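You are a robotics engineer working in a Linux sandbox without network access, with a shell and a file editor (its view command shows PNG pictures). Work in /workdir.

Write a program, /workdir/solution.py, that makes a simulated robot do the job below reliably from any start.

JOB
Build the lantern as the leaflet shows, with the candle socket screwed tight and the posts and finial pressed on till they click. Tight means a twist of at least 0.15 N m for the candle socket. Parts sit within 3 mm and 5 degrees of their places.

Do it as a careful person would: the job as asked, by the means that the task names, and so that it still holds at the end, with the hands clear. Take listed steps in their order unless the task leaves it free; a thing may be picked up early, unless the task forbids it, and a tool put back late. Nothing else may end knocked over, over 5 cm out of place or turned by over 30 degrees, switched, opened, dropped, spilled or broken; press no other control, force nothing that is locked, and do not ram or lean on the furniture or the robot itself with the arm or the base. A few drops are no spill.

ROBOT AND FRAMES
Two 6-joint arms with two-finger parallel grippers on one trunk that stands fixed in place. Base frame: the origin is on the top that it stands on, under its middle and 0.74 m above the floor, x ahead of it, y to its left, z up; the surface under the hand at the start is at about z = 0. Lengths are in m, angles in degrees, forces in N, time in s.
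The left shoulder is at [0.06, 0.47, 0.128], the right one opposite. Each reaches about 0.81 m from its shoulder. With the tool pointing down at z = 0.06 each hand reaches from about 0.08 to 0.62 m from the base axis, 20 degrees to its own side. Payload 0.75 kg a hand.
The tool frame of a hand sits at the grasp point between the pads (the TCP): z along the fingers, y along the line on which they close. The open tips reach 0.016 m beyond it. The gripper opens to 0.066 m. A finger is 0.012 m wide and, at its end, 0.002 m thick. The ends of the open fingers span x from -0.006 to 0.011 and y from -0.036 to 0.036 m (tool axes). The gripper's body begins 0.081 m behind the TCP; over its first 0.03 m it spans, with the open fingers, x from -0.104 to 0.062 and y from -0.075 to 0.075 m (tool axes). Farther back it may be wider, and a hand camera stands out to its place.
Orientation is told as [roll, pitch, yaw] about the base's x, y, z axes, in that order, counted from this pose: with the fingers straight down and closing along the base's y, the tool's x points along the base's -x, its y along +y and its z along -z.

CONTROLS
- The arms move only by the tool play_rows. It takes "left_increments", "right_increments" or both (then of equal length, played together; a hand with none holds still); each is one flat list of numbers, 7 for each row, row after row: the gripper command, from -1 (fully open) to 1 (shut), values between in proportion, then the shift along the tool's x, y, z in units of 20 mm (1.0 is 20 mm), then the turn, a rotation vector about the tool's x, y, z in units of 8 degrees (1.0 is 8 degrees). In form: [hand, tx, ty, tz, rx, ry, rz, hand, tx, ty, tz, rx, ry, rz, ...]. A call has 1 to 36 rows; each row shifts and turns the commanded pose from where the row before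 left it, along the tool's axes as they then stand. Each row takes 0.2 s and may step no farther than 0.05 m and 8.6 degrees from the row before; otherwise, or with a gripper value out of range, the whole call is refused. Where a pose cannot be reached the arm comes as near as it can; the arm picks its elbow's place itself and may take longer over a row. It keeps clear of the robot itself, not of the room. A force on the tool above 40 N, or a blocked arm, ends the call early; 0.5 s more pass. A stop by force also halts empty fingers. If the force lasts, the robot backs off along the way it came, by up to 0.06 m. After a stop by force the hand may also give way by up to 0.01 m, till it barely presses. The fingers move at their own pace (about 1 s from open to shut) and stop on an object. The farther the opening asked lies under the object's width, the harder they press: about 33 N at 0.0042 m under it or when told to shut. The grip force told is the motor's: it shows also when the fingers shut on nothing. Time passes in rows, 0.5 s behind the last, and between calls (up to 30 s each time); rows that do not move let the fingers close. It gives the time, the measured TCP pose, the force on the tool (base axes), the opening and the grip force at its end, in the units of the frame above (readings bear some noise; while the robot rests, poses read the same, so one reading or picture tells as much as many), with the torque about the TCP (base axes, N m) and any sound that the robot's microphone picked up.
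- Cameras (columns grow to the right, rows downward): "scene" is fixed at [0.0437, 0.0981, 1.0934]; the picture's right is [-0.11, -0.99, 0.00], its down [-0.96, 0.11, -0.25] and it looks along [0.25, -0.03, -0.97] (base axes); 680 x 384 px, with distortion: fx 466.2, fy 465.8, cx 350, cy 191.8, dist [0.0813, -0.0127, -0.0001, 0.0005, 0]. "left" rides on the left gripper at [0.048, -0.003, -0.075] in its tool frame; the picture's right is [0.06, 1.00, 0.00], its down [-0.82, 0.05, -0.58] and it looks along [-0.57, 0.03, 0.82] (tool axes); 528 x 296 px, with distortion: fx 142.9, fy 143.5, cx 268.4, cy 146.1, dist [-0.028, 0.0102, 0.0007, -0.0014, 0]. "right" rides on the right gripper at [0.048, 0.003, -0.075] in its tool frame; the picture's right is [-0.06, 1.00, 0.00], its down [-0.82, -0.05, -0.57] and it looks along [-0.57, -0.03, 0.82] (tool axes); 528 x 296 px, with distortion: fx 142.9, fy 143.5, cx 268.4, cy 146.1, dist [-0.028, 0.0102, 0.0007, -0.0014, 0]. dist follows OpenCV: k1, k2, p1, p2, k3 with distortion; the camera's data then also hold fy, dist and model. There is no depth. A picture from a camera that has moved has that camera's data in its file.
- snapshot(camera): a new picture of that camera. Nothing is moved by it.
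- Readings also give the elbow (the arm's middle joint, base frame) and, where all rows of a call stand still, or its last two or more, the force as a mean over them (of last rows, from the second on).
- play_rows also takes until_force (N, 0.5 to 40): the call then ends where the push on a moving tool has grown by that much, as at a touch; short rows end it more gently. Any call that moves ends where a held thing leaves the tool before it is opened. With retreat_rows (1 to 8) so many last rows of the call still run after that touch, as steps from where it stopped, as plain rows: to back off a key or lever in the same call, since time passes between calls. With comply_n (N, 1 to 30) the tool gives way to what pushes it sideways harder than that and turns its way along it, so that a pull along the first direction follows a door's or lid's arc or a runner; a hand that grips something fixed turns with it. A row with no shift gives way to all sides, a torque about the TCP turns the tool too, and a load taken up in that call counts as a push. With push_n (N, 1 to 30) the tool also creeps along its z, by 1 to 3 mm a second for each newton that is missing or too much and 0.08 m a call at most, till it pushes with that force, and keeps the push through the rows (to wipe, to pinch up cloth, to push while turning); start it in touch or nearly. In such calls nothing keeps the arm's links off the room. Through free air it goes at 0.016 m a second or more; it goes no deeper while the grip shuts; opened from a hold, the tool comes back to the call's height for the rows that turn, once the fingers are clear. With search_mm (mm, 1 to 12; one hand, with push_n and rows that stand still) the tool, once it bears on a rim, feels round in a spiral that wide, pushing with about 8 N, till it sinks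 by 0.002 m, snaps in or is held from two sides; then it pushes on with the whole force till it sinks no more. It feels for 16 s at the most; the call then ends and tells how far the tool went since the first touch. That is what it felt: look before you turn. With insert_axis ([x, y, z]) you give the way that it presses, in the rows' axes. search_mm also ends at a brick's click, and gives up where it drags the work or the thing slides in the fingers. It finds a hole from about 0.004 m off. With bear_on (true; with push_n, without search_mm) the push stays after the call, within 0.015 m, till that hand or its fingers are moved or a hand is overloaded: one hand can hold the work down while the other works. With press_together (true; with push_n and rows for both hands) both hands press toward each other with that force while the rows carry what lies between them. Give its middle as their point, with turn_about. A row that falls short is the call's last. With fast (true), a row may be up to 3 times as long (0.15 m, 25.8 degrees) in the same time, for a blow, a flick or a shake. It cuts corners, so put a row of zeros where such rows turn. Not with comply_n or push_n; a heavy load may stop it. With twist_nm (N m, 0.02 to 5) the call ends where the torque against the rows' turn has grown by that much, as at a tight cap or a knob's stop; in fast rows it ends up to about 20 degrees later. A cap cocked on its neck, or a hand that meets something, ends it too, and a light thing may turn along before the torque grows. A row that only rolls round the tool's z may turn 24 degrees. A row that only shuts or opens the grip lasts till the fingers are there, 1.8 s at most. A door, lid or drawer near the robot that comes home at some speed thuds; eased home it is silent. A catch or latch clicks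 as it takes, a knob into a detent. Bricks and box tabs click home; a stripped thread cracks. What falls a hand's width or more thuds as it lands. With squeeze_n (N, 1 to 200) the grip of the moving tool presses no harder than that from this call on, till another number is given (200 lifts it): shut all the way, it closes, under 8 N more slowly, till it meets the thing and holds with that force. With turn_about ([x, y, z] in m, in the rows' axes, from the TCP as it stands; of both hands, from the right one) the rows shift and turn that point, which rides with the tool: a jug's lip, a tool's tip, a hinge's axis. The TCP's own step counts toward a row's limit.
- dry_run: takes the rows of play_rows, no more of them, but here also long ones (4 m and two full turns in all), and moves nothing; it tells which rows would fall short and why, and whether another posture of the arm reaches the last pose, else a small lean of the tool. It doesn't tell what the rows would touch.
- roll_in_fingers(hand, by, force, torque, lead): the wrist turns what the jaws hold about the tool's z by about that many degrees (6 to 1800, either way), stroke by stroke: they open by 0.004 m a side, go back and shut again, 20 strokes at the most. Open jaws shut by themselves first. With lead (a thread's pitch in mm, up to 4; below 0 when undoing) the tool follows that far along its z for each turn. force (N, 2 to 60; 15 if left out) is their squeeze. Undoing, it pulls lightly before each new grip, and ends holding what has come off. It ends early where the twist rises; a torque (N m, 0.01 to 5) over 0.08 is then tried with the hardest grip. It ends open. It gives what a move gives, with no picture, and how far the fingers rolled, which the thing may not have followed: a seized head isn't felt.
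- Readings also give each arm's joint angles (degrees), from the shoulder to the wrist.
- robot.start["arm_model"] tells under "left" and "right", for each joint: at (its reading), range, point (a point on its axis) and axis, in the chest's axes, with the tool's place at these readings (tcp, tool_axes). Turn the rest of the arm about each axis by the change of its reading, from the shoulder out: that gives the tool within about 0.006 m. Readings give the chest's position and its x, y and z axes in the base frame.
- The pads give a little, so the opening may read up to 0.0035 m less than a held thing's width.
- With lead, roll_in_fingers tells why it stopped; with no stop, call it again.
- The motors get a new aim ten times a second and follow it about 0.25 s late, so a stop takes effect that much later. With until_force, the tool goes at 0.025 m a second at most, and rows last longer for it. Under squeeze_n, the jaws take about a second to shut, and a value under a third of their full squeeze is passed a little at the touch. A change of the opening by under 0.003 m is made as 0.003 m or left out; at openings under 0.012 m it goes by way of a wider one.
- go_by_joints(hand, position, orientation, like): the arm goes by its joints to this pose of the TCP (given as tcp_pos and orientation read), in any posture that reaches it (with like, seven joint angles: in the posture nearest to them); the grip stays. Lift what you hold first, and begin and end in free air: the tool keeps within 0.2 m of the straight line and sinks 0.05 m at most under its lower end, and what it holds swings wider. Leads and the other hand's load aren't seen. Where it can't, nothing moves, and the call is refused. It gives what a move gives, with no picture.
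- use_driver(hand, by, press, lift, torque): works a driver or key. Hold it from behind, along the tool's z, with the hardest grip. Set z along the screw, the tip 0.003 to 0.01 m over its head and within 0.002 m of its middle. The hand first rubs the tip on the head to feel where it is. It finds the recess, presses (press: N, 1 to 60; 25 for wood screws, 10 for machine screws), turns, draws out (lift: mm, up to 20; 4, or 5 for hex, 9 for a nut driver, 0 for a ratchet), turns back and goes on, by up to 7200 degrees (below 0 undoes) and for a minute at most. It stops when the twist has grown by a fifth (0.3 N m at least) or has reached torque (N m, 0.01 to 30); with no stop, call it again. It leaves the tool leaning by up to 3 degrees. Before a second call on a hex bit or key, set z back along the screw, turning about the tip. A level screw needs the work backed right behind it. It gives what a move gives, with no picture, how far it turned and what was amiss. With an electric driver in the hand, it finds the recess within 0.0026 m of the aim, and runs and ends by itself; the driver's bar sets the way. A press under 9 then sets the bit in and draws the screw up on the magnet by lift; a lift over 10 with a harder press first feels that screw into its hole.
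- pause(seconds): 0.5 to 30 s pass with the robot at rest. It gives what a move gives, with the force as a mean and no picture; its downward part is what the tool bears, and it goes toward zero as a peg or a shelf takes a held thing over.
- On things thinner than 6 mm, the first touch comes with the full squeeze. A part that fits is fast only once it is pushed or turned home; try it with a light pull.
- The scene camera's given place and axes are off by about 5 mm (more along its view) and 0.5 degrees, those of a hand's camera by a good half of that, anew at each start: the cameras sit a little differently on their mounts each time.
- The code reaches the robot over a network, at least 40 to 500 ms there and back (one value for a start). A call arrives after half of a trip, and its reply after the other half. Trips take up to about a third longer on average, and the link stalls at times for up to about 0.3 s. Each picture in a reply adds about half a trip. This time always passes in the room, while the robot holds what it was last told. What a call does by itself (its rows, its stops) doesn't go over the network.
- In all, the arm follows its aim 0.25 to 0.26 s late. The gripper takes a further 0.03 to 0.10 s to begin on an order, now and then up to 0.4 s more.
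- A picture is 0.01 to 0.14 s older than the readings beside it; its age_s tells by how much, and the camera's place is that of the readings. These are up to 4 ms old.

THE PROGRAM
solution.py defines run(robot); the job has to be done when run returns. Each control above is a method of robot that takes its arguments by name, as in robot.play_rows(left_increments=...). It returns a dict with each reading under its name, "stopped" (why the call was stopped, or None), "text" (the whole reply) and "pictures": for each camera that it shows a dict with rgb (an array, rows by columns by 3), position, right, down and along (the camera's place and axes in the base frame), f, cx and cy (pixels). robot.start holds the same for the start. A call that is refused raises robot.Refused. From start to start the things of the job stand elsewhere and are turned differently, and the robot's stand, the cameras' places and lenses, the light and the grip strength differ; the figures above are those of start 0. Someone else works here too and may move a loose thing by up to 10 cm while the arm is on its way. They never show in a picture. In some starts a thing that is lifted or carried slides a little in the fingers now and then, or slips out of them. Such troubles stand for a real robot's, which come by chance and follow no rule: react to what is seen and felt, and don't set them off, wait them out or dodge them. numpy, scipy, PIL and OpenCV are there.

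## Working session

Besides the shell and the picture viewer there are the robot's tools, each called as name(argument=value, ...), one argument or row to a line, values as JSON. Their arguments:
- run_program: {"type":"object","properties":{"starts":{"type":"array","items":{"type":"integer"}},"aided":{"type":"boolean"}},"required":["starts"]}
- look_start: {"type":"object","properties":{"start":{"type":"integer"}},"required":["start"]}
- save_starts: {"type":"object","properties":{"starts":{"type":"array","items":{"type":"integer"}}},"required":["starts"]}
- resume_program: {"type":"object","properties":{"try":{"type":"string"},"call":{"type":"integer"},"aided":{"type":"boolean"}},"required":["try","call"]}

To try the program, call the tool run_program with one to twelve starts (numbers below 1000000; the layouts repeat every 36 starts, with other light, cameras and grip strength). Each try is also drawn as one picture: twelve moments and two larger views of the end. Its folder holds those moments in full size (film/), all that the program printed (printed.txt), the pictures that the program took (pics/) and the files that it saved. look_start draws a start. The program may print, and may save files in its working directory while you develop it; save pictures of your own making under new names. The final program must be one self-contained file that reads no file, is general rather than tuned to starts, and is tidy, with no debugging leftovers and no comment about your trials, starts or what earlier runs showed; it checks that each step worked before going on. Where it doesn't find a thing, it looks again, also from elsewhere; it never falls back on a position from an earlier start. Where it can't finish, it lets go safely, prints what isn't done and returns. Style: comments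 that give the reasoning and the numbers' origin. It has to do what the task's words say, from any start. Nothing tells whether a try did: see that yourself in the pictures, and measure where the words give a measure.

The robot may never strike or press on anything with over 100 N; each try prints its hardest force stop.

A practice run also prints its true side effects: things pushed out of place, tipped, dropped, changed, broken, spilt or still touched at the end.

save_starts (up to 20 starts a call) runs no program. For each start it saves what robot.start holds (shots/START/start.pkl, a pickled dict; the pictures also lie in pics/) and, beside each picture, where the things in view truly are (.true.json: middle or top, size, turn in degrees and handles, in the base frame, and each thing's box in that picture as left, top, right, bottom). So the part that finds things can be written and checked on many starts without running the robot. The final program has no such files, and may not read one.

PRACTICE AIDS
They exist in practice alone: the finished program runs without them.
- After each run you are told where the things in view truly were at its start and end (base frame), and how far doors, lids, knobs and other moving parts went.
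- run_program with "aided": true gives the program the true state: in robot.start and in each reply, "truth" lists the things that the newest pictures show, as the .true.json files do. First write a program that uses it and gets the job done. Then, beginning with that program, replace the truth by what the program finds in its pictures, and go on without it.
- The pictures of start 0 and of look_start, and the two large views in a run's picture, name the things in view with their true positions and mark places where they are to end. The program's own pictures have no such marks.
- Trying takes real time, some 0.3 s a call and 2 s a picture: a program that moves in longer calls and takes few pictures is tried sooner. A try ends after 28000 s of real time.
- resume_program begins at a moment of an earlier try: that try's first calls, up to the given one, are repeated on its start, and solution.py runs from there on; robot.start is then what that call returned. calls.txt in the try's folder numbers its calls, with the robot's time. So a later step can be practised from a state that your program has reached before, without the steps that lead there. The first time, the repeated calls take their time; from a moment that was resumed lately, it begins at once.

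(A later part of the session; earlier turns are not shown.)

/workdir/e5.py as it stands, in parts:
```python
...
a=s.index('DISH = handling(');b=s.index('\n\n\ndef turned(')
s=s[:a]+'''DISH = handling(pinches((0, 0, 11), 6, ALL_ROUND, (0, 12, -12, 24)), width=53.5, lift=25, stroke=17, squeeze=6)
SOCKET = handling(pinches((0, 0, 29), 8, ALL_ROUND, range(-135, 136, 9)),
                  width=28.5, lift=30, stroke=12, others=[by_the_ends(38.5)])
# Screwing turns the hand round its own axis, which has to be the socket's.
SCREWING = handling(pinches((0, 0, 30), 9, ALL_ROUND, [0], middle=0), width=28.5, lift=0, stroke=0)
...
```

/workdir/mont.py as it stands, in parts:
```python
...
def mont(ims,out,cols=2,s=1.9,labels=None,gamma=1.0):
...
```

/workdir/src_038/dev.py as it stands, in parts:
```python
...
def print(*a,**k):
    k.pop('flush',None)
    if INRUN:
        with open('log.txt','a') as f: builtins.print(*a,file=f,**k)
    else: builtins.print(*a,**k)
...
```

```bash
cd /workdir; grep -n "def " src/70_job.py src/6*.py; n=$(grep -n "def .*pane" src/70_job.py | head -1 | cut -d: -f1); sed -n "${n},$((n+130))p" src/70_job.py
```

```text
src/70_job.py:12:def tipped(degrees, height, middle=0):
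src/70_job.py:18:    def __init__(self, robot):
src/70_job.py:56:    def expect(self, body, shares):
src/70_job.py:62:    def holds(self, hand, how):
src/70_job.py:66:    def approach(self, part, how, hand, grip):
src/70_job.py:81:    def take(self, part, how, plan):
src/70_job.py:100:    def draw_out(self, part):
src/70_job.py:114:    def watch(self, part, stops):
src/70_job.py:126:    def cameras(self, part, hand, carrier):
src/70_job.py:130:    def inspect(self, part, hand, carrier):
src/70_job.py:137:    def slid(self, part, how, goal):
src/70_job.py:148:    def line_up(self, part, how, carrier, place):
src/70_job.py:153:        def tool(height):
src/70_job.py:156:        def hover():
src/70_job.py:174:    def astray(self, part, carrier, place):
src/70_job.py:180:    def lower(self, part, how, carrier, place):
src/70_job.py:206:    def set_down(self, part, how, carrier, place):
src/70_job.py:211:    def click(self, part, hand):
src/70_job.py:222:    def press_from_above(self, part):
src/70_job.py:235:    def centre_roof(self, hand):
src/70_job.py:248:    def let_go(self, part, carrier, place):
src/70_job.py:255:    def put_back(self, part):
src/70_job.py:269:    def relay(self, part, how, goals, direct):
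src/70_job.py:289:    def bring(self, part, how, carrier, places):
src/70_job.py:293:        def goals(height=0):
src/70_job.py:313:    def sits(self, part, carrier, places):
src/70_job.py:316:    def check_seat(self, part, cameras, place, places):
src/70_job.py:329:    def fit(self, part, how, carrier, places):
src/70_job.py:336:    def press_on(self, part, how, carrier, places):
src/70_job.py:353:    def fix(self, part, carrier, place):
src/70_job.py:359:    def survey(self):
src/70_job.py:366:    def sweep(self):
src/70_job.py:382:    def screw(self):
src/70_job.py:408:    def fit_socket(self):
src/70_job.py:414:    def fit_candle(self):
src/70_job.py:419:    def fit_post(self):
src/70_job.py:435:    def pane_cost(self, colour, place):
src/70_job.py:439:    def fit_panes(self, pair):
src/70_job.py:453:    def steps(self):
src/70_job.py:469:    def trace(self, part):
src/70_job.py:482:    def free_hands(self):
src/70_job.py:499:    def recover(self, trouble, regrip):
src/70_job.py:515:    def attempt(self, step):
src/70_job.py:531:    def finish(self):
src/70_job.py:542:def run(robot):
src/60_find.py:10:def area_round(point, reach):
src/60_find.py:18:    def __init__(self, world, picture, body, base=None):
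src/60_find.py:37:    def judge(self, frame, shifts):
src/60_find.py:57:    def merit(self, share):
src/60_find.py:63:    def borne(self, frame):
src/60_find.py:77:    def scan(self, area, rest, period):
src/60_find.py:91:    def candidates(self, area, rest, period, refuted):
src/60_find.py:93:        def among(frame, others, distance, angle):
src/60_find.py:103:    def place(self, area, rests, merit, refuted=(), least=MATCH):
src/60_find.py:122:    def furnish(self, turns):
src/60_find.py:145:    def __init__(self, world, arms, base, things):
src/60_find.py:155:    def snapshot(self, camera):
src/60_find.py:161:    def see_fingers(self, picture):
src/60_find.py:168:    def look(self, hands, *bodies, anew=None):
src/60_find.py:186:    def scrutinise(self, picture, body, share, anew):
src/60_find.py:190:        def rate():
src/60_find.py:207:    def search(self, picture, body, area, rests, merit, refuted=()):
src/60_find.py:218:    def find_wick(self, candle):
src/60_find.py:235:    def standing(self, large=False):
src/60_find.py:238:    def peer(self, marks, hands=HANDS, across=None, rises=(35, 50, 65)):
src/60_find.py:252:    def marks(self, body):
src/60_find.py:255:    def confirm(self, body, camera=None):
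src/60_find.py:275:    def rests_near(self, body):
src/60_find.py:285:    def views(self, near):
src/60_find.py:288:        def remote(spot):
src/60_find.py:305:    def lose(self, body, area):
src/60_find.py:312:    def find(self, body, elsewhere=False):
src/60_find.py:338:    def doubtful(self, body):
src/60_find.py:342:    def find_better(self, body):
src/60_find.py:349:    def overlook(self, leaflet, shelves):
src/60_find.py:357:    def survey(self, leaflet, shelves):
src/60_find.py:382:    def check_table(self):
    def pane_cost(self, colour, place):
        goals = turned(self.world.pose(self.base) @ place, SQUARE[::2])
        return min(choose(self.world, self.panes[colour], PANE, goals)[0].cost, 30)

    def fit_panes(self, pair):
        """The base is alike on all sides, so the red pane may go on whichever suits the arms best; a
        tie goes to the one that faces the robot. The leaflet leaves the order within a pair free."""
        if not self.sides:
            costs = {colour: [self.pane_cost(colour, place) for place in PANE_PLACES] for colour in PANES}
            front = min(range(4), key=lambda side: 10 * (self.world.pose(self.base) @ PANE_PLACES[side])[0, 3] + sum(
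                costs[colour][(side + count) % 4] for count, colour in enumerate(PANES_ROUND)))
            self.sides = {colour: PANE_PLACES[(front + count) % 4] for count, colour in enumerate(PANES_ROUND)}
        if all(self.panes[colour].parent is self.rack for colour in pair):
            first, second = (self.pane_cost(colour, self.sides[colour]) for colour in pair)
            pair = pair[::-1] if first > second + 4 else pair
        for colour in sorted(pair, key=lambda colour: self.panes[colour].parent is self.rack):
            self.fit(self.panes[colour], PANE, self.base, turned(self.sides[colour], SQUARE[::2]))

    def steps(self):
        """The leaflet's steps, in its order."""
        do = functools.partial
        return [("finding the parts", self.survey),
                ("the drip dish", do(self.fit, self.dish, DISH, self.base, turned(DISH_PLACE, ALL_ROUND))),
                ("the socket, screwed tight", self.fit_socket),
                ("the candle", self.fit_candle),
                *[(f"the {nth} post", self.fit_post) for nth in ("first", "second", "third", "fourth")],
                ("the green and blue panes", do(self.fit_panes, PANES[:2])),
                ("the red and yellow panes", do(self.fit_panes, PANES[2:])),
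                ("the top frame", do(self.fit, self.frame, FRAME, self.base, turned(FRAME_PLACE, SQUARE))),
                ("the roof", do(self.fit, self.roof, ROOF, self.frame, turned(ROOF_PLACE, SQUARE))),
                ("the finial", do(self.press_on, self.finial, FINIAL, self.roof, turned(FINIAL_PLACE, ALL_ROUND)))]

    # ------------------------------------------------------------------------------ trouble

    def trace(self, part):
        """A part that has left the fingers is taken to have fallen straight down, until a look tells
        better. A slender one may have stayed on its feet, and the arms must not knock it over."""
        world, hung = self.world, self.world.pose(part)
        if part.slender:
            world.put(part, raised(hung, 24 * MM - self.eyes.marks(part)[:, 2].min()), ASKEW)
        else:
            world.put(part, pose(hung[:3, 3] * (1, 1, 0)) @ part.rests[0][0], doubt(5, 0.05, 5, 0.3))
        for carrier, place in self.ends:
            if np.hypot(*(world.pose(carrier) @ place - hung)[:2, 3]) < 0.01:
                world.put(part, place, doubt(1, 0.05, 1, 0.3) if carrier or not part.slender else ASKEW, carrier)
        self.eyes.upset.add(part)

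    def free_hands(self):
        """Gets both hands up and clear, with their load if they still have it. Returns a part that
        one has lost."""
        world, arms, lost = self.world, self.arms, None
        for hand in HANDS:
            part = world.load(hand)
            if part and arms.clicked:
                self.pressed = part
                self.let_go(part, *self.ends[-1])
            elif part and not self.holds(hand, self.held[0]):
                self.trace(part)
                lost, self.held = part, None
            if not world.load(hand) and arms.opening[hand] == 0:
                arms.grip(hand, min(world.width[hand] + 14 * MM, OPEN))
            arms.rise(hand)
        return lost

    def recover(self, trouble, regrip):
        missing = self.free_hands() or getattr(trouble, "body", None)
        if missing and missing.fast:
            missing = missing.root
        self.eyes.check_table()
        if missing in self.trusted and self.eyes.doubtful(missing):
            self.trusted.remove(missing)
            self.eyes.find_better(missing)
        elif missing:
            before = self.world.pose(missing) if missing.known else None
            self.eyes.find(missing)
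            if before is not None and miss(before, self.world.pose(missing))[0] < 8 * MM:
                self.trusted.add(missing)
        elif regrip and self.held:
            self.put_back(self.world.load("left") or self.world.load("right"))

    def attempt(self, step):
        """Tries a step a few times; after every second failure a held part is gripped anew."""
        trouble, self.trusted = None, set()
        for count in range(TRIES):
            try:
                if trouble:
                    self.recover(trouble, regrip=count % 2 == 0)
                step()
                return True
            except Exception as latest:     # whatever went wrong, the hands are freed before anything else
                print(f"  {latest}")
                if isinstance(latest, Lost) and isinstance(trouble, Lost):
                    break
                trouble = latest
        return False

    def finish(self):
        """Leaves nothing in the hands, and the hands clear of the work."""
            self.free_hands()
            if self.held:
                self.put_back(self.world.load("left") or self.world.load("right"))
        for hand in HANDS:
            with contextlib.suppress(Trouble):
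                self.arms.park(hand)


def run(robot):
    job = Job(robot)
    steps = job.steps()
    while steps and job.attempt(steps[0][1]):
        print("Done:", steps.pop(0)[0])
    job.finish()
    print("Not done: " + "; ".join(name for name, _ in steps) if steps else "The lantern is built.")
```

```bash
cd /workdir; sed -n 56,335p src/70_job.py; sed -n 225,255p src/40_motion.py
```

```text
    def expect(self, body, shares):
        """Raises Missing if a thing should have shown in some views and did not."""
        shares = [share for share in shares if share is not None]
        if shares and not seen(max(shares)) and body not in self.trusted:
            raise Missing(body)

    def holds(self, hand, how):
        """The pads give by up to 3.5 mm, but less on something thin."""
        return max(how.width - 4.5 * MM, 0.35 * how.width) < self.world.width[hand] < how.width + 2 * MM

    def approach(self, part, how, hand, grip):
        """Brings the open fingers round a part."""
        world, arms, eyes = self.world, self.arms, self.eyes
        arms.grip(hand, how.opening)
        arms.travel(hand, raised(world.pose(part) @ grip, STANDOFF), world.pose(part) @ grip)
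        axis = world.pose(part)[:3, 2]
        shares = eyes.look([hand], self.base, part.root, part, anew=part if axis[2] < 0.5 else None)
        self.expect(part.root, [shares.get(part.root), shares.get(part)])
        if axis @ world.pose(part)[:3, 2] < np.cos(15 * DEG):
            raise Trouble(f"the {part.name} lies otherwise than it seemed")
        arms.settle(hand, raised(world.pose(part) @ grip, STANDOFF), 1.5 * MM)
        if arms.sink(hand, world.pose(part) @ grip, 8 * MM) > 6 * MM:
            raise Missing(part, "does not let the fingers down round it")
        eyes.look([hand], part)

    def take(self, part, how, plan):
        world, arms, hand, stand = self.world, self.arms, plan.hand, part.root
        self.approach(part, how, hand, plan.grip)
        arms.grip(hand, 0, squeeze_n=how.squeeze)
        if not self.holds(hand, how):
            raise Missing(part, f"is not between the fingers, which shut to {world.width[hand] / MM:.0f} mm")
        self.held, self.ends = (how, plan.grip), [(part.parent, part.local)]
        self.pressed, arms.clicked = None, False
        world.clasp(part, hand, plan.grip)
        if stand is part:
            self.draw_out(part)
        else:
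            world.loosen(stand, 2 * stand.give)     # it may be dragged along a little
        arms.rise(hand, how.stroke + HOVER if stand is self.base else how.lift)
        # A wide part that has swivelled between the pads would hit what it is meant to pass over.
        if part.large and (self.eyes.look([hand], part)[part] or 1) < 0.7 * MATCH:
            self.put_back(part)
            raise Trouble(f"the {part.name} hung askew in the fingers")

    def draw_out(self, part):
        """Draws a held part back, just over the table, until it is 12 mm clear of the shelves above it."""
        world, hand, marks = self.world, part.parent, self.eyes.marks(part)
        shelves, start = [(self.shelves.shape, world.pose(self.shelves))], world.pose(hand)
        back = 0
        while gaps_to(shelves, marks - (back, 0, 0), 0.02).min() <= 12 * MM:
            back += 5 * MM
        if back:
            self.ends = [(None, pose((-back, 0, 0)) @ self.ends[0][1])]
            for shift in ((0, 0, 12 * MM), (-back, 0, 12 * MM)):
                self.arms.free(self.arms.slide(hand, pose(shift) @ start))

    # ------------------------------------------------------------------------------ placing

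    def watch(self, part, stops):
        """Has the idle hand look at the foot of a held part. The holding hand's camera judges
        distance poorly, so a view across its own is best."""
        world, idle = self.world, OTHER[part.parent]
        marks = load_balls(part.shape, stops[1] @ part.local)[:, :3]
        marks = marks[marks[:, 2] < marks[:, 2].min() + 0.04]
        _, tool = lookout(world, idle, marks, stops, heading(stops[0][:3, 1]) + np.pi / 2)
        if tool is not None and miss(world.pose(idle), tool)[0] > 12 * MM:
            self.arms.opening[idle] = OPEN
            with contextlib.suppress(NoWay):
                self.arms.visit(idle, tool)

    def cameras(self, part, hand, carrier):
        """Who looks at a part being placed. From aside, the dish mirrors too much to be measured."""
        return [hand] if carrier is None or part is self.dish else [OTHER[hand], hand]

    def inspect(self, part, hand, carrier):
        """Looks at a part and at what it goes on."""
        root = carrier.root if carrier else self.base
        shares = self.eyes.look(self.cameras(part, hand, carrier), root, carrier, part)
        if carrier:
            self.expect(root, [shares.get(root), shares.get(carrier)])

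    def slid(self, part, how, goal):
        """Tells whether a held part was seen to have moved so far in the fingers that the arm has to
        find a new way for it. If the fingers now touch down first, it may be let go a little higher."""
        grip = inverse(part.local)
        if np.less(miss(self.held[1], grip), (6 * MM, 4 * DEG)).all():
            return False
        self.held = self.held[0], grip
        if not np.isfinite(placing(self.world, part.parent, part, how, grip[None], [(0, raised(goal, SEATED))])).all():
            raise Trouble(f"the {part.name} has slid in the fingers")
        return True

    def line_up(self, part, how, carrier, place):
        """Brings a held part to just over its place, by eye, until a look asks for no more than a
        small move. Returns the tool's pose as a function of the part's height over that place."""
        world, arms, hand = self.world, self.arms, part.parent

        def tool(height):
            return raised(world.pose(carrier) @ place, height) @ inverse(part.local)

        def hover():
            arms.travel(hand, tool(how.stroke + HOVER), tool(0))
            if len(self.cameras(part, hand, carrier)) > 1:
                self.watch(part, [tool(0), tool(how.stroke), tool(STANDOFF)])
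            world.loosen(part, part.give)

        hover()
        for _ in range(4):
            self.inspect(part, hand, carrier)
            if self.slid(part, how, world.pose(carrier) @ place):
                hover()
                continue
            close = self.astray(part, carrier, raised(place, how.stroke + 4 * MM)) < 4 * MM
            arms.settle(hand, tool(how.stroke + 4 * MM), (0.9 if close else 2) * MM, part.local[:3, 3])
            if close or carrier is None:
                break
        return tool

    def astray(self, part, carrier, place):
        """How far a part is from a place: at its middle, or in height at any corner."""
        corners = part.shape.corners
        off = carry(self.world.pose(part), corners) - carry(self.world.pose(carrier) @ place, corners)
        return max(np.linalg.norm(off.mean(axis=0)), np.abs(off[:, 2]).max())

    def lower(self, part, how, carrier, place):
        """Lines a held part up and lowers it; tells whether it went in. The arm is soft and stops at a
        touch, so landing on a rim does no harm. But a pane may swivel on a rim instead of stopping
        the arm, so it halts for a look once it should be in the grooves."""
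        world, arms, hand = self.world, self.arms, part.parent
        tool = self.line_up(part, how, carrier, place)
        # Half of its way in, a part is past the rim, and finds the rest when let go or pressed.
        enough = min(how.stroke / 2, 8 * MM) if carrier else 2 * SEATED
        heights = (how.stroke - ENTRY, 0) if how.stroke > 2 * ENTRY else (0,)
        for height, goal in [(height, tool(height - 2 * MM)) for height in heights]:
            short = arms.sink(hand, goal, 3 * MM if len(heights) == 1 else 5 * MM) - 2 * MM
            if not self.holds(hand, how):
                raise Trouble(f"the {part.name} has slipped out")
            world.loosen(part, part.give)       # the touch may have shifted both
            world.loosen(self.base, 1.5 * self.base.give)
            # A slender part that went straight down all its way is in; others may be down on one side only.
            straight = np.hypot(*(world.pose(hand) - goal)[:2, 3]) < SEATED
            sure = carrier is None or (part.slender and not height and straight)
            if short < enough and not (sure or arms.clicked):
                self.inspect(part, hand, carrier)
                short = self.astray(part, carrier, raised(place, height))
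            if short >= enough and not arms.clicked:
                arms.rise(hand, tool(how.stroke + HOVER)[2, 3] - world.pose(hand)[2, 3])
                return False
        return True

    def set_down(self, part, how, carrier, place):
        self.ends.append((carrier, place))
        if not any(self.lower(part, how, carrier, pose(np.append(dodge, 0) * MM) @ place) for dodge in DODGES):
            raise Trouble(f"the {part.name} does not go into its place")

    def click(self, part, hand):
        """Presses a part straight down, harder and harder, until it is heard to click, or the opening
        tells that the fingers have slid along it. No push fit takes more than 30 N."""
        world, arms, width = self.world, self.arms, self.world.width[hand]
        for force in (10, 15, 20, 25, 30):
            if not arms.clicked and abs(world.width[hand] - width) < 2 * MM:
                arms.press(hand, world.pose(part)[:3, 3], force)
        arms.press(hand, np.zeros(3), 0)
        world.loosen(self.base, self.base.give)
        self.pressed = part

    def press_from_above(self, part):
        """Presses a part that stands in its place with the fingertips on its top, where they cannot slide."""
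        how = FINIAL_TOP if part is self.finial else POST_TOP
        grips, goal = np.array([grip for _, grip in how.grips]), [(0, self.world.pose(part))]
        costs = {hand: placing(self.world, hand, part, how, grips, goal)[0] for hand in HANDS}
        hand = min(HANDS, key=lambda hand: costs[hand].min())
        if np.isfinite(costs[hand].min()):
            self.approach(part, how, hand, grips[costs[hand].argmin()])
            self.click(part, hand)
            self.arms.rise(hand, STANDOFF)
        if not self.arms.clicked:
            print(f"  the {part.name} is in its place and was pressed hard, but no click was heard")

    def centre_roof(self, hand):
        """The play of the frame and that of the roof add up to nearly 3 mm, and pressing takes it all up
        to one side. The finial, once it is on, is a handle by which to slide the roof to the middle."""
        world = self.world
        for body in (self.frame, self.roof):
            world.loosen(body, body.give)
        if seen(self.eyes.look([OTHER[hand], hand], self.base, self.frame, self.roof)[self.roof]):
            off = np.clip((world.pose(self.base) - world.pose(self.roof))[:3, 3] * (1, 1, 0), -2.5 * MM, 2.5 * MM)
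            goal = pose(off) @ world.pose(hand)
            for _ in range(4):
                if np.hypot(*(goal - world.pose(hand))[:2, 3]) > 1.1 * MM:
                    self.arms.slide(hand, goal)

    def let_go(self, part, carrier, place):
        world, arms, hand, how = self.world, self.arms, part.parent, self.held[0]
        world.put(part, place, doubt(1, 1, 1) if carrier else doubt(3, 0.05, 3, 0.3), carrier)
        arms.grip(hand, how.opening)
        self.held = None
        arms.rise(hand, STANDOFF)

    def put_back(self, part):
        """Returns a held part to where it came from, or at least lets go of it on something."""
        world, hand, how, (carrier, place) = self.world, part.parent, self.held[0], self.ends[0]
        try:
            self.set_down(part, how._replace(stroke=0.7 * how.lift), carrier, place)
        except Trouble:
            if not self.holds(hand, how):
                raise
            self.arms.sink(hand, raised(world.pose(hand), -world.pose(part)[2, 3] - 0.02), 5 * MM)
            carrier, place = None, world.pose(part)
        self.let_go(part, carrier, place)

    # ------------------------------------------------------------------------------ carrying

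    def relay(self, part, how, goals, direct):
        """Sets a part down on the table, turned or stood up, if that makes its way easier than the
        direct one. Tells whether it did."""
        stations = [(station, period) for spot in free_spots(self.world, part) for rest, period in part.rests
                    for _, station in turned(pose(spot) @ rest, np.arange(0, max(period - DEG, DEG), 30 * DEG))]
        onward = choose(self.world, part, how, goals, [station for station, _ in stations]) if stations else []
        ends = [end for plan, (station, period) in zip(onward, stations) if plan.hand
                for end in turned(station, np.arange(0, 359 * DEG, period) if period else ALL_ROUND, plan.cost + 3)]
        ways = [way._replace(stroke=5 * MM) for way in (how, *how.others) if ends]
        ways += [snug(way) for way in ways if direct.hand is None]
        plan, how = min([(direct, None)] + [(choose(self.world, part, way, ends)[0], way) for way in ways],
                        key=lambda option: option[0].cost)
        if how is None:
            return False
        self.take(part, how, plan)
        self.set_down(part, how, None, ends[plan.goal][1])
        self.let_go(part, None, ends[plan.goal][1])
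        self.expect(part, [self.eyes.look([plan.hand], self.base, part)[part]])
        return True

    def bring(self, part, how, carrier, places):
        """Takes a part and lowers it into the easiest of its (cost, pose) places; returns that pose."""
        world = self.world

        def goals(height=0):
            return [(cost, raised(world.pose(carrier) @ place, height)) for cost, place in places]

        if part.parent not in HANDS:
            self.eyes.check_table()
            plan = choose(world, part, how, goals())[0]
            if plan.cost > AWKWARD and self.relay(part, how, goals(), plan):
                plan = choose(world, part, how, goals())[0]
            if plan.hand is None:
                raise Missing(part, "seems to lie where no grip takes it to its place")
            self.take(part, how, plan)
        self.eyes.check_table()
        costs = np.min([placing(world, part.parent, part, how, self.held[1][None], goals(height))[:, 0]
                        for height in (0, SEATED)], axis=0)
        if not np.isfinite(costs.min()):
            self.put_back(part)
            raise Trouble(f"the {part.name} can no longer be placed with that grip")
        self.set_down(part, how, carrier, places[costs.argmin()][1])
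        return places[costs.argmin()][1]

    def sits(self, part, carrier, places):
        return part.parent is carrier and min(self.astray(part, carrier, place) for _, place in places) < SEATED

    def check_seat(self, part, cameras, place, places):
        """Looks whether a part that was let go has stayed in its place. One view can misjudge that,
        and to take a part off again is a risk of its own, so all views have to speak against it."""
        carrier, shares = part.parent, []
        for camera in cameras:
            self.world.put(part, place, part.give, carrier)
            shares.append(self.eyes.look([camera], carrier.root, carrier, part)[part])
            if seen(shares[-1]) and self.sits(part, carrier, places):
                return
        self.expect(part, shares)
        if not self.sits(part, carrier, places):
            raise Missing(part, f"seems to sit {self.astray(part, carrier, place) / MM:.0f} mm off its place")

    def fit(self, part, how, carrier, places):
        if not self.sits(part, carrier, places):
            place = self.bring(part, how, carrier, places)
            cameras = self.cameras(part, part.parent, carrier)
            self.let_go(part, carrier, place)
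            self.check_seat(part, cameras, place, places)

        """Goes to a pose round whatever is in the way, ready to sink from there; into a tight place it
        feels its way straight down. The other arm withdraws if it hinders that or the poses that come next."""
        world, other = self.world, OTHER[hand]
        goals = world.joints_for(hand, np.array([tool, *next_poses]))
        if joint_room(goals[0]) < -3 * DEG:
            raise NoWay(f"the {hand} arm does not reach")
        balls = self.room(hand).balls
        if Room(world, hand, world.arm(other, world.joints[other]), balls, table=False).clearance(goals).min() < 5 * MM:
            self.park(other)
        if self.room(hand).clearance(goals[0])[0] < -4 * MM:
            raise NoWay(f"there is no room for the {hand} arm")
        over = raised(tool, self.headroom(hand, tool))
        try:
            route = self.room(hand).route(world.joints[hand], world.joints_for(hand, over))
        except NoWay:
            self.park(other)
            route = self.room(hand).route(world.joints[hand], world.joints_for(hand, over))
        self.arrive(hand, route, over, 1.0)
        if over[2, 3] > tool[2, 3]:
            self.settle(hand, over, 3 * MM)
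            if self.sink(hand, tool, 8 * MM) > 8 * MM:
                if not world.load(hand):
                    world.barred[hand].append(goals[0])
                raise Trouble(f"the {hand} hand has touched something on its way down")

    def visit(self, hand, tool):
        """Goes roughly to a pose, which is enough for a look. If something stops it, it is not tried again."""
        goal = self.world.joints_for(hand, tool)
        if np.abs(goal - self.world.joints[hand]).max() > 3 * DEG:
            rows = between(self.room(hand).route(self.world.joints[hand], goal), 6 * DEG)
            if self.play(hand, rows + rows[-1:])["stopped"]:
```

```bash
cd /workdir; awk '{t=$0; print substr(t,1,90)}' runs/040_start424/calls.txt | sed -n 400,470p; ls runs/040_start424/pics | grep png | sed -n 140,200p | tr '\n' ' '; cat mont.py
```

```text
400 891.9 s play_rows
401 893.8 s play_rows
402 894.1 s snapshot
403 894.6 s snapshot
404 897.1 s play_rows
405 897.4 s snapshot
406 897.9 s snapshot
407 900.4 s play_rows
408 900.7 s snapshot
409 901.2 s snapshot
410 908.2 s play_rows
411 909.8 s play_rows
412 911.8 s play_rows
413 915.5 s play_rows
414 918.1 s play_rows
415 920.2 s play_rows
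416 921.5 s play_rows
417 922.9 s play_rows
418 924.9 s play_rows
419 925.2 s snapshot
420 935.3 s play_rows
421 937.5 s play_rows
422 944.4 s play_rows
423 944.7 s snapshot
424 945.2 s snapshot
425 948.5 s play_rows
426 948.9 s snapshot
427 949.3 s snapshot
428 952.1 s play_rows
429 952.4 s snapshot
430 952.8 s snapshot
431 955.7 s play_rows
432 959.1 s play_rows
433 960.7 s play_rows
434 962.7 s play_rows
435 964.3 s play_rows
436 966.3 s play_rows
437 966.7 s snapshot
438 968.8 s play_rows
439 971.6 s play_rows
440 971.9 s snapshot
441 974.7 s play_rows
442 977.7 s play_rows
443 978.0 s snapshot
444 980.0 s play_rows
445 982.0 s play_rows
446 982.3 s snapshot
447 990.4 s play_rows
448 1000.1 s play_rows
449 1001.9 s play_rows
450 1003.7 s play_rows
451 1005.1 s play_rows
452 1011.3 s play_rows
453 1011.6 s snapshot
454 1012.1 s snapshot
455 1014.6 s play_rows
456 1015.0 s snapshot
457 1015.4 s snapshot
458 1018.0 s play_rows
459 1020.0 s play_rows
460 1020.3 s snapshot
461 1020.8 s snapshot
462 1028.0 s play_rows
463 1029.6 s play_rows
464 1031.6 s play_rows
465 1035.4 s play_rows
466 1037.7 s play_rows
467 1039.8 s play_rows
468 1041.3 s play_rows
469 1041.6 s snapshot
470 1042.1 s snapshot
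448_right.png 458_scene.png 462_left.png 463_right.png 465_left.png 466_right.png 468_left.png 469_right.png 476_scene.png 479_right.png 482_right.png 485_scene.png 492_left.png 493_right.png 495_left.png 496_right.png 499_left.png 500_right.png 509_left.png 510_right.png 512_left.png 513_right.png 516_left.png 517_right.png 526_left.png 527_right.png 530_left.png 531_right.png 535_left.png 536_right.png 547_left.png 548_right.png 550_scene.png 551_scene.png 554_left.png 555_right.png 557_left.png 558_right.png 561_left.png 562_right.png 569_left.png 570_right.png 572_left.png 573_right.png 575_left.png 576_right.png 588_left.png 589_right.png 592_left.png 593_right.png 596_left.png 597_right.png 605_left.png 606_right.png 608_scene.png 612_left.png 613_right.png 615_left.png 616_right.png 621_left.png 622_right.png import sys,cv2,pickle,numpy as np
def mont(ims,out,cols=2,s=1.9,labels=None,gamma=1.0):
    L=[]
    for i,im in enumerate(ims):
        if gamma!=1: im=(255*(im/255.)**gamma).astype(np.uint8)
        im=cv2.resize(np.ascontiguousarray(im[...,::-1]),None,fx=s,fy=s,interpolation=cv2.INTER_CUBIC)
        if labels is not None: cv2.putText(im,str(labels[i]),(5,18),0,0.6,(255,0,255),2)
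        L.append(im)
    H=max(a.shape[0] for a in L);W=max(a.shape[1] for a in L)
    L=[cv2.copyMakeBorder(a,0,H-a.shape[0],0,W-a.shape[1],0) for a in L]
    while len(L)%cols: L.append(np.zeros_like(L[0]))
    cv2.imwrite(out,np.vstack([np.hstack(L[r:r+cols]) for r in range(0,len(L),cols)]))
```

```bash
cd /workdir; python3 - <<'E'
import cv2,glob
from mont import mont
n="386 387 402 403 405 406 408 409 423 424 426 427".split()
fs=[]
for k in n:
    g=glob.glob(f"runs/040_start424/pics/{k}_*.png")
    fs+=g
print(sorted(x.split('/')[-1] for x in glob.glob("runs/040_start424/pics/[34]*.png")))
E
grep -n "^PANE\b\|^PANE =\|^ROOF =\|^SEATED\|^HOVER\|^DODGES" -A4 src/*.py | head -60; n=$(grep -n "^def placing" src/*.py); echo $n; f=$(echo $n | cut -d: -f1); l=$(echo $n | cut -d: -f2); sed -n "$l,$((l+75))p" $f
```

```text
['302_scene.png', '309_left.png', '310_right.png', '312_left.png', '313_right.png', '319_left.png', '320_right.png', '325_left.png', '326_scene.png', '329_right.png', '332_right.png', '335_scene.png', '342_left.png', '343_right.png', '345_left.png', '346_right.png', '349_left.png', '350_right.png', '360_left.png', '361_right.png', '363_left.png', '364_right.png', '370_left.png', '371_right.png', '379_left.png', '380_right.png', '382_left.png', '383_right.png', '386_left.png', '387_right.png', '392_left.png', '393_right.png', '395_left.png', '396_right.png', '400_left.png', '401_right.png', '409_left.png', '410_right.png', '416_left.png', '417_right.png', '419_left.png', '420_right.png', '424_left.png', '425_right.png', '436_scene.png', '437_scene.png', '441_left.png', '442_right.png', '444_left.png', '445_right.png', '447_left.png', '448_right.png', '458_scene.png', '462_left.png', '463_right.png', '465_left.png', '466_right.png', '468_left.png', '469_right.png',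 '476_scene.png', '479_right.png', '482_right.png', '485_scene.png', '492_left.png', '493_right.png', '495_left.png', '496_right.png', '499_left.png']
src/50_plan.py:11:HOVER = 25 * MM         # and how far over the start of a stroke
src/50_plan.py-12-
src/50_plan.py-13-
src/50_plan.py-14-def pinches(point, depth, headings, leans, cost=0.0, middle=2.5):
src/50_plan.py-15-    """Grips with the fingertips so many mm past a point. The fingers' middle lies 2.5 mm along the tool's x."""
--
src/50_plan.py:88:PANE = handling(pane_grips(), width=4, lift=40, stroke=131)
src/50_plan.py-89-FRAME = handling(frame_grips(), width=32, lift=25, stroke=12)
src/50_plan.py:90:ROOF = handling(pinches((0, 0, 60), 8, ALL_ROUND, range(-30, 61, 10)), width=32, lift=25, stroke=13)
src/50_plan.py-91-FINIAL = handling(pinches((0, 0, 19.4), 8, ALL_ROUND, range(-90, 91, 6)),
src/50_plan.py-92-                  width=28, lift=30, stroke=12, others=[by_the_ends(34, 6), by_the_foot(21.4)])
src/50_plan.py-93-# On two corners of a post, clear of its peg and grooves; on the finial's dome, to both sides of its crown.
src/50_plan.py-94-POST_TOP, FINIAL_TOP = from_above(130, 18, SQUARE + 45 * DEG), from_above(31, 14, ALL_ROUND)
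--
src/70_job.py:4:SEATED = 4.5 * MM       # a part that is farther from its place stands on a rim: the least stroke is 12 mm
src/70_job.py-5-ENTRY = 16 * MM         # so far down, a pane is past the funnels at the grooves' tops, which are 8 mm long
src/70_job.py-6-AWKWARD = 6             # a plan's cost from which a change of grip on the table is weighed
src/70_job.py-7-# Where lining up by eye has failed twice, the places round the aim are tried, in mm.
src/70_job.py:8:DODGES = ((0, 0), (0, 0), (1.5, 0), (-1.5, 0), (0, 1.5), (0, -1.5))
src/70_job.py-9-TWIST = 0.2             # N m beyond the wrist's friction; the task asks for 0.15
src/70_job.py-10-
src/70_job.py-11-
src/70_job.py-12-def tipped(degrees, height, middle=0):
src/50_plan.py:141:def placing(world, hand, part, how, grips, goals):
def placing(world, hand, part, how, grips, goals):
    """The cost of each (cost, pose) goal with each grip."""
    costs, frames = (np.array(column) for column in zip(*goals))
    tools = frames[:, None] @ grips
    room = Room(world, hand, world.scene((), [part]), arm_balls(how.opening, settled=True))
    return costs[:, None] + slant(tools) + strain(room, tools, (0, how.stroke, max(how.stroke + HOVER, STANDOFF)))


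def choose(world, part, how, goals, starts=None):
    """The hand, the grip and the goal's number that take a part to one of its goals with the least
    strain: one plan for each pose that it might start from, or for the one that it has."""
    starts = [world.pose(part)] if starts is None else starts
    plans = [Plan(np.inf, None, None, None)] * len(starts)
    for hand in HANDS:
        first = taking(world, hand, how, starts)
        usable = np.flatnonzero(np.isfinite(first).any(axis=0))
        if len(usable):
            grips = np.array([how.grips[index][1] for index in usable])
            second = placing(world, hand, part, how, grips, goals)
            for start, costs in enumerate(first[:, usable] + second.min(axis=0)):
                best = costs.argmin()
                if costs[best] < plans[start].cost:
                    plans[start] = Plan(costs[best], hand, grips[best], second[:, best].argmin())
    return plans


def free_spots(world, part, count=8):
    """Spots of bare table, spread out, on which a part can be set down for a change of grip."""
    spots = grid(np.array([(0.1, -0.3), (0.46, 0.42)]), 0.02)
    gaps = gaps_to(world.scene((), [part]), spots + 0.01 * UP, 0.2)
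    merit = np.minimum(gaps - part.shape.radius, 0.06) - 0.1 * np.linalg.norm(spots - (0.27, 0.05, 0), axis=1)
    merit[gaps < part.shape.radius + 0.015] = -np.inf
    chosen = []
    while len(chosen) < count and np.isfinite(merit.max()):
        chosen.append(spots[merit.argmax()])
        merit[np.linalg.norm(spots - chosen[-1], axis=1) < 0.07] = -np.inf
    return chosen


def viewpoints(world, hand, point, ranges, rises):
    """Tool poses all round a point whose camera has it just past the fingertips, with their headings."""
    tools, headings = [], []
    for towards, distance, rise in itertools.product(ALL_ROUND, ranges, rises):
        axes = tool_axes(towards, (68 - rise) * DEG)
        sight = turn(2, towards) @ turn(1, rise * DEG)[:, 0]
        tools.append(pose(point - distance * sight - axes @ world.seat[hand][:3, 3], axes))
        headings.append(towards)
    return np.array(tools), np.array(headings)


def lookout(world, hand, marks, busy=(), across=None, ranges=(0.2, 0.25, 0.3), rises=(12, 25, 40)):
    """A pose from which a hand sees some points well, clear of the other arm where it is and at
    some poses to come; if a heading is given, it looks across that. Returns a cost and the pose."""
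    other = OTHER[hand]
    worker = [world.arm(other, world.joints_for(other, tool)) for tool in busy]
    room = Room(world, hand, world.scene([other] if busy else []) + sum(worker, []), arm_balls(OPEN))
    middle = marks.mean(axis=0)
    tools, headings = viewpoints(world, hand, middle, ranges, rises)
    joints = world.joints_for(hand, tools)
    cost = strain(room, tools, [0]) + np.linalg.norm(tools[:, :3, 3] - middle, axis=1) * 6
    cost += np.minimum(np.abs(joints - world.joints[hand]).sum(axis=1) / (120 * DEG), 0.6)
    if across is not None:
        cost += np.cos(headings - across) ** 2 * 1.5
    screens = world.scene([other] if busy else [])
    best = np.inf, None
    for index in np.argsort(cost)[:40]:
        if cost[index] >= best[0]:
            break
        eye = (tools[index] @ world.seat[hand])[:3, 3]
        cramped = max(1 - room.clearance(joints[index])[0] / 0.03, 0)
        total = cost[index] + 4 * (hidden(screens, eye, marks, 0.03) + cramped)
        if total < best[0]:
            best = total, tools[index]
    return best
```

```bash
cd /workdir; python3 - <<'E'
import cv2,glob
from mont import mont
n="329_right 332_right 342_left 343_right 349_left 350_right 482_right 492_left 493_right 499_left 500_right 517_right".split()
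ims=[cv2.imread(f"runs/040_start424/pics/{k}.png")[...,::-1] for k in n]
mont(ims,"v/a.png",cols=3,s=1.15,labels=n,gamma=0.8)
E
sed -n 30,88p src/50_plan.py; sed -n 100,140p src/50_plan.py
```

```text
    for side, along, lean in itertools.product(SQUARE, (0, 18, -18), range(-35, 56, 10)):
        low = 2.2 + 5 * np.cos(lean * DEG) + 5 * abs(np.sin(lean * DEG))
        grips += [(cost, pose(axes=turn(2, side)) @ grip)
                  for cost, grip in pinches((along, 56, low), 5, SQUARE[::2], [lean], abs(along) / 30)]
    return grips


def handling(grips, width, lift, stroke, spare=7, squeeze=200, others=()):
    """From sizes in mm. The spare room on each side of the part covers the error of a settled hand
    twice over; a squeeze of 200 N leaves the grip unlimited."""
    return Handling(grips, width * MM, min((width + 2 * spare) * MM, OPEN), squeeze, lift * MM, stroke * MM, others)


def by_the_ends(length, depth):
    """For a lying part: this turns the hand by a right angle against a grip on its sides. The pads
    have to go deep enough to bear on both ends at one height, or they tip the part out."""
    grips = [(1.0, pose(np.array([0, 0, length / 2]) * MM, turn(0, 90 * DEG)) @ grip)
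             for _, grip in pinches((0, 0, 0), depth, SQUARE[::2], range(-60, 61, 10))]
    return handling([(cost, pose(axes=turn(2, side)) @ grip) for cost, grip in grips for side in SQUARE[1::2]],
                    width=length, lift=25, stroke=0, squeeze=15)


def by_the_foot(width):
    """For a lying part whose thick end is out of reach. The fingers lean away from that end, and so miss it."""
    leans = [side * lean for lean in range(100, 151, 10) for side in (1, -1)]
    return handling(pinches((0, 0, 6), 4, ALL_ROUND, leans, 4.0), width, lift=30, stroke=0)


def from_above(height, width, headings):
    """For pressing on a part's top: the fingertips stand a width apart, and if they lean, on their lower corners."""
    return handling([grip for lean in range(-30, 51, 10)
                     for grip in pinches((0, 0, height), 0, headings, [lean], middle=3.4 + 4 * np.sign(lean))],
                    width, lift=0, stroke=0, spare=0)


def snug(how):
    """A last resort in a tight spot: the fingers open with only half the room to spare."""
    return how._replace(opening=(how.opening + how.width) / 2, grips=[(cost + 4, grip) for cost, grip in how.grips])


def when_fallen(heights, headings):
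    """For a thin part that lies on the table, where the fingertips can only pass its axis by 5 mm."""
    leans = [side * lean for lean in range(40, 111, 10) for side in (1, -1)]
    return [grip for count, height in enumerate(heights)
            for grip in pinches((0, 0, height), 5, headings, leans, 2.5 + count / 2)]


# Grips that lean by 45 degrees or so on a lying part lean as much the other way once it stands.
# Thin tin and wax get a light squeeze. The dish is held at the very tips: farther in, it creeps up.
DISH = handling(pinches((0, 0, 11), 6, ALL_ROUND, (0, 12, -12, 24)), width=55, lift=25, stroke=17, squeeze=6)
SOCKET = handling(pinches((0, 0, 29), 8, ALL_ROUND, range(-135, 136, 9)),
                  width=28.5, lift=30, stroke=12, others=[by_the_ends(38.5, 9), by_the_foot(17.8)])
# Screwing turns the hand round its own axis, which has to be the socket's.
SCREWING = handling(pinches((0, 0, 30), 9, ALL_ROUND, [0], middle=0), width=28.5, lift=0, stroke=0)
CANDLE = handling(pinches((0, 0, 44), 11, ALL_ROUND, range(-90, 91, 10)) + when_fallen([44], ALL_ROUND),
                  width=20, lift=25, stroke=20, spare=8, squeeze=15)
POST = handling(pinches((0, 0, 114), 14, SQUARE, range(-90, 91, 10)) + when_fallen([116, 95, 70, 45], SQUARE),
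                width=23, lift=30, stroke=15, spare=6)
PANE = handling(pane_grips(), width=4, lift=40, stroke=131)


def strain(room, tools, heights, passing=()):
    """A cost for each tool pose, also raised by some heights: 0 where the joints and the gaps are
    roomy, growing as either gets tight, infinite where it cannot be done. Some more heights may be
    passed on the way in, and count only for their gaps."""
    _, first, back = np.unique(tools.reshape(-1, 16).round(4) + 0.0, axis=0, return_index=True, return_inverse=True)
    distinct = tools.reshape(-1, 4, 4)[first]
    joints = np.array([room.world.joints_for(room.hand, raised(distinct, height)) for height in heights])
    spare = joint_room(joints).min(axis=0)
    # The fingers must close about level, and the wrist must not have to swing over on the way up.
    spare[(np.abs(distinct[:, 2, 1]) > 0.4) | (np.abs(joints[-1] - joints[0]).max(axis=1) > 70 * DEG)] = -1
    spare[room.world.bars(room.hand, joints).any(axis=0)] = -1
    gap = np.where(spare > -2 * DEG, 0.05, -1.0)
    for rows in [*joints, *(room.world.joints_for(room.hand, raised(distinct, height)) for height in passing)]:
        some = np.flatnonzero(gap > -2 * MM)
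        if len(some):
            gap[some] = np.minimum(gap[some], room.clearance(rows[some]))
    cost = (np.maximum(1 - spare / (10 * DEG), 0) * 1.5 + np.maximum(-spare / DEG, 0) * 2
            + np.maximum(1 - gap / (15 * MM), 0) + np.maximum(1 - gap / (5 * MM), 0) * 4 + np.maximum(-gap / MM, 0) * 3
            + np.square(joints[0][:, [3, 5]] / (170 * DEG)).sum(axis=1) * 0.4)
    # A stretched arm is sluggish and turns each move's noise into a wide swing of elbow and wrist.
    cost += np.maximum((75 * DEG - joints[:, :, 2].min(axis=0)) / (25 * DEG), 0) ** 2
    return np.where(gap > -2 * MM, cost, np.inf)[back.ravel()].reshape(tools.shape[:-2])


def slant(tools):
    """Upright fingers see and press best. Leaning ones do better with the camera under them, and
    they lean sideways only where nothing else will do."""
    lean = np.arccos(np.clip(-tools[..., 2, 2], -1, 1)) / (40 * DEG)
    return lean**2 * np.where(tools[..., 2, 0] > 0, 0.75, 0.5) + 8 * np.abs(tools[..., 2, 1])


def taking(world, hand, how, frames):
    """The cost of each grip on a part at each of some poses."""
    costs, grips = (np.array(column) for column in zip(*how.grips))
    tools = np.array(frames)[:, None] @ grips
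    room = Room(world, hand, world.scene(()), arm_balls(how.opening, settled=True))
    return costs + slant(tools) + strain(room, tools, STANDOFF * np.array([0, 0.2, 0.5, 1]), [1.6 * STANDOFF])
```

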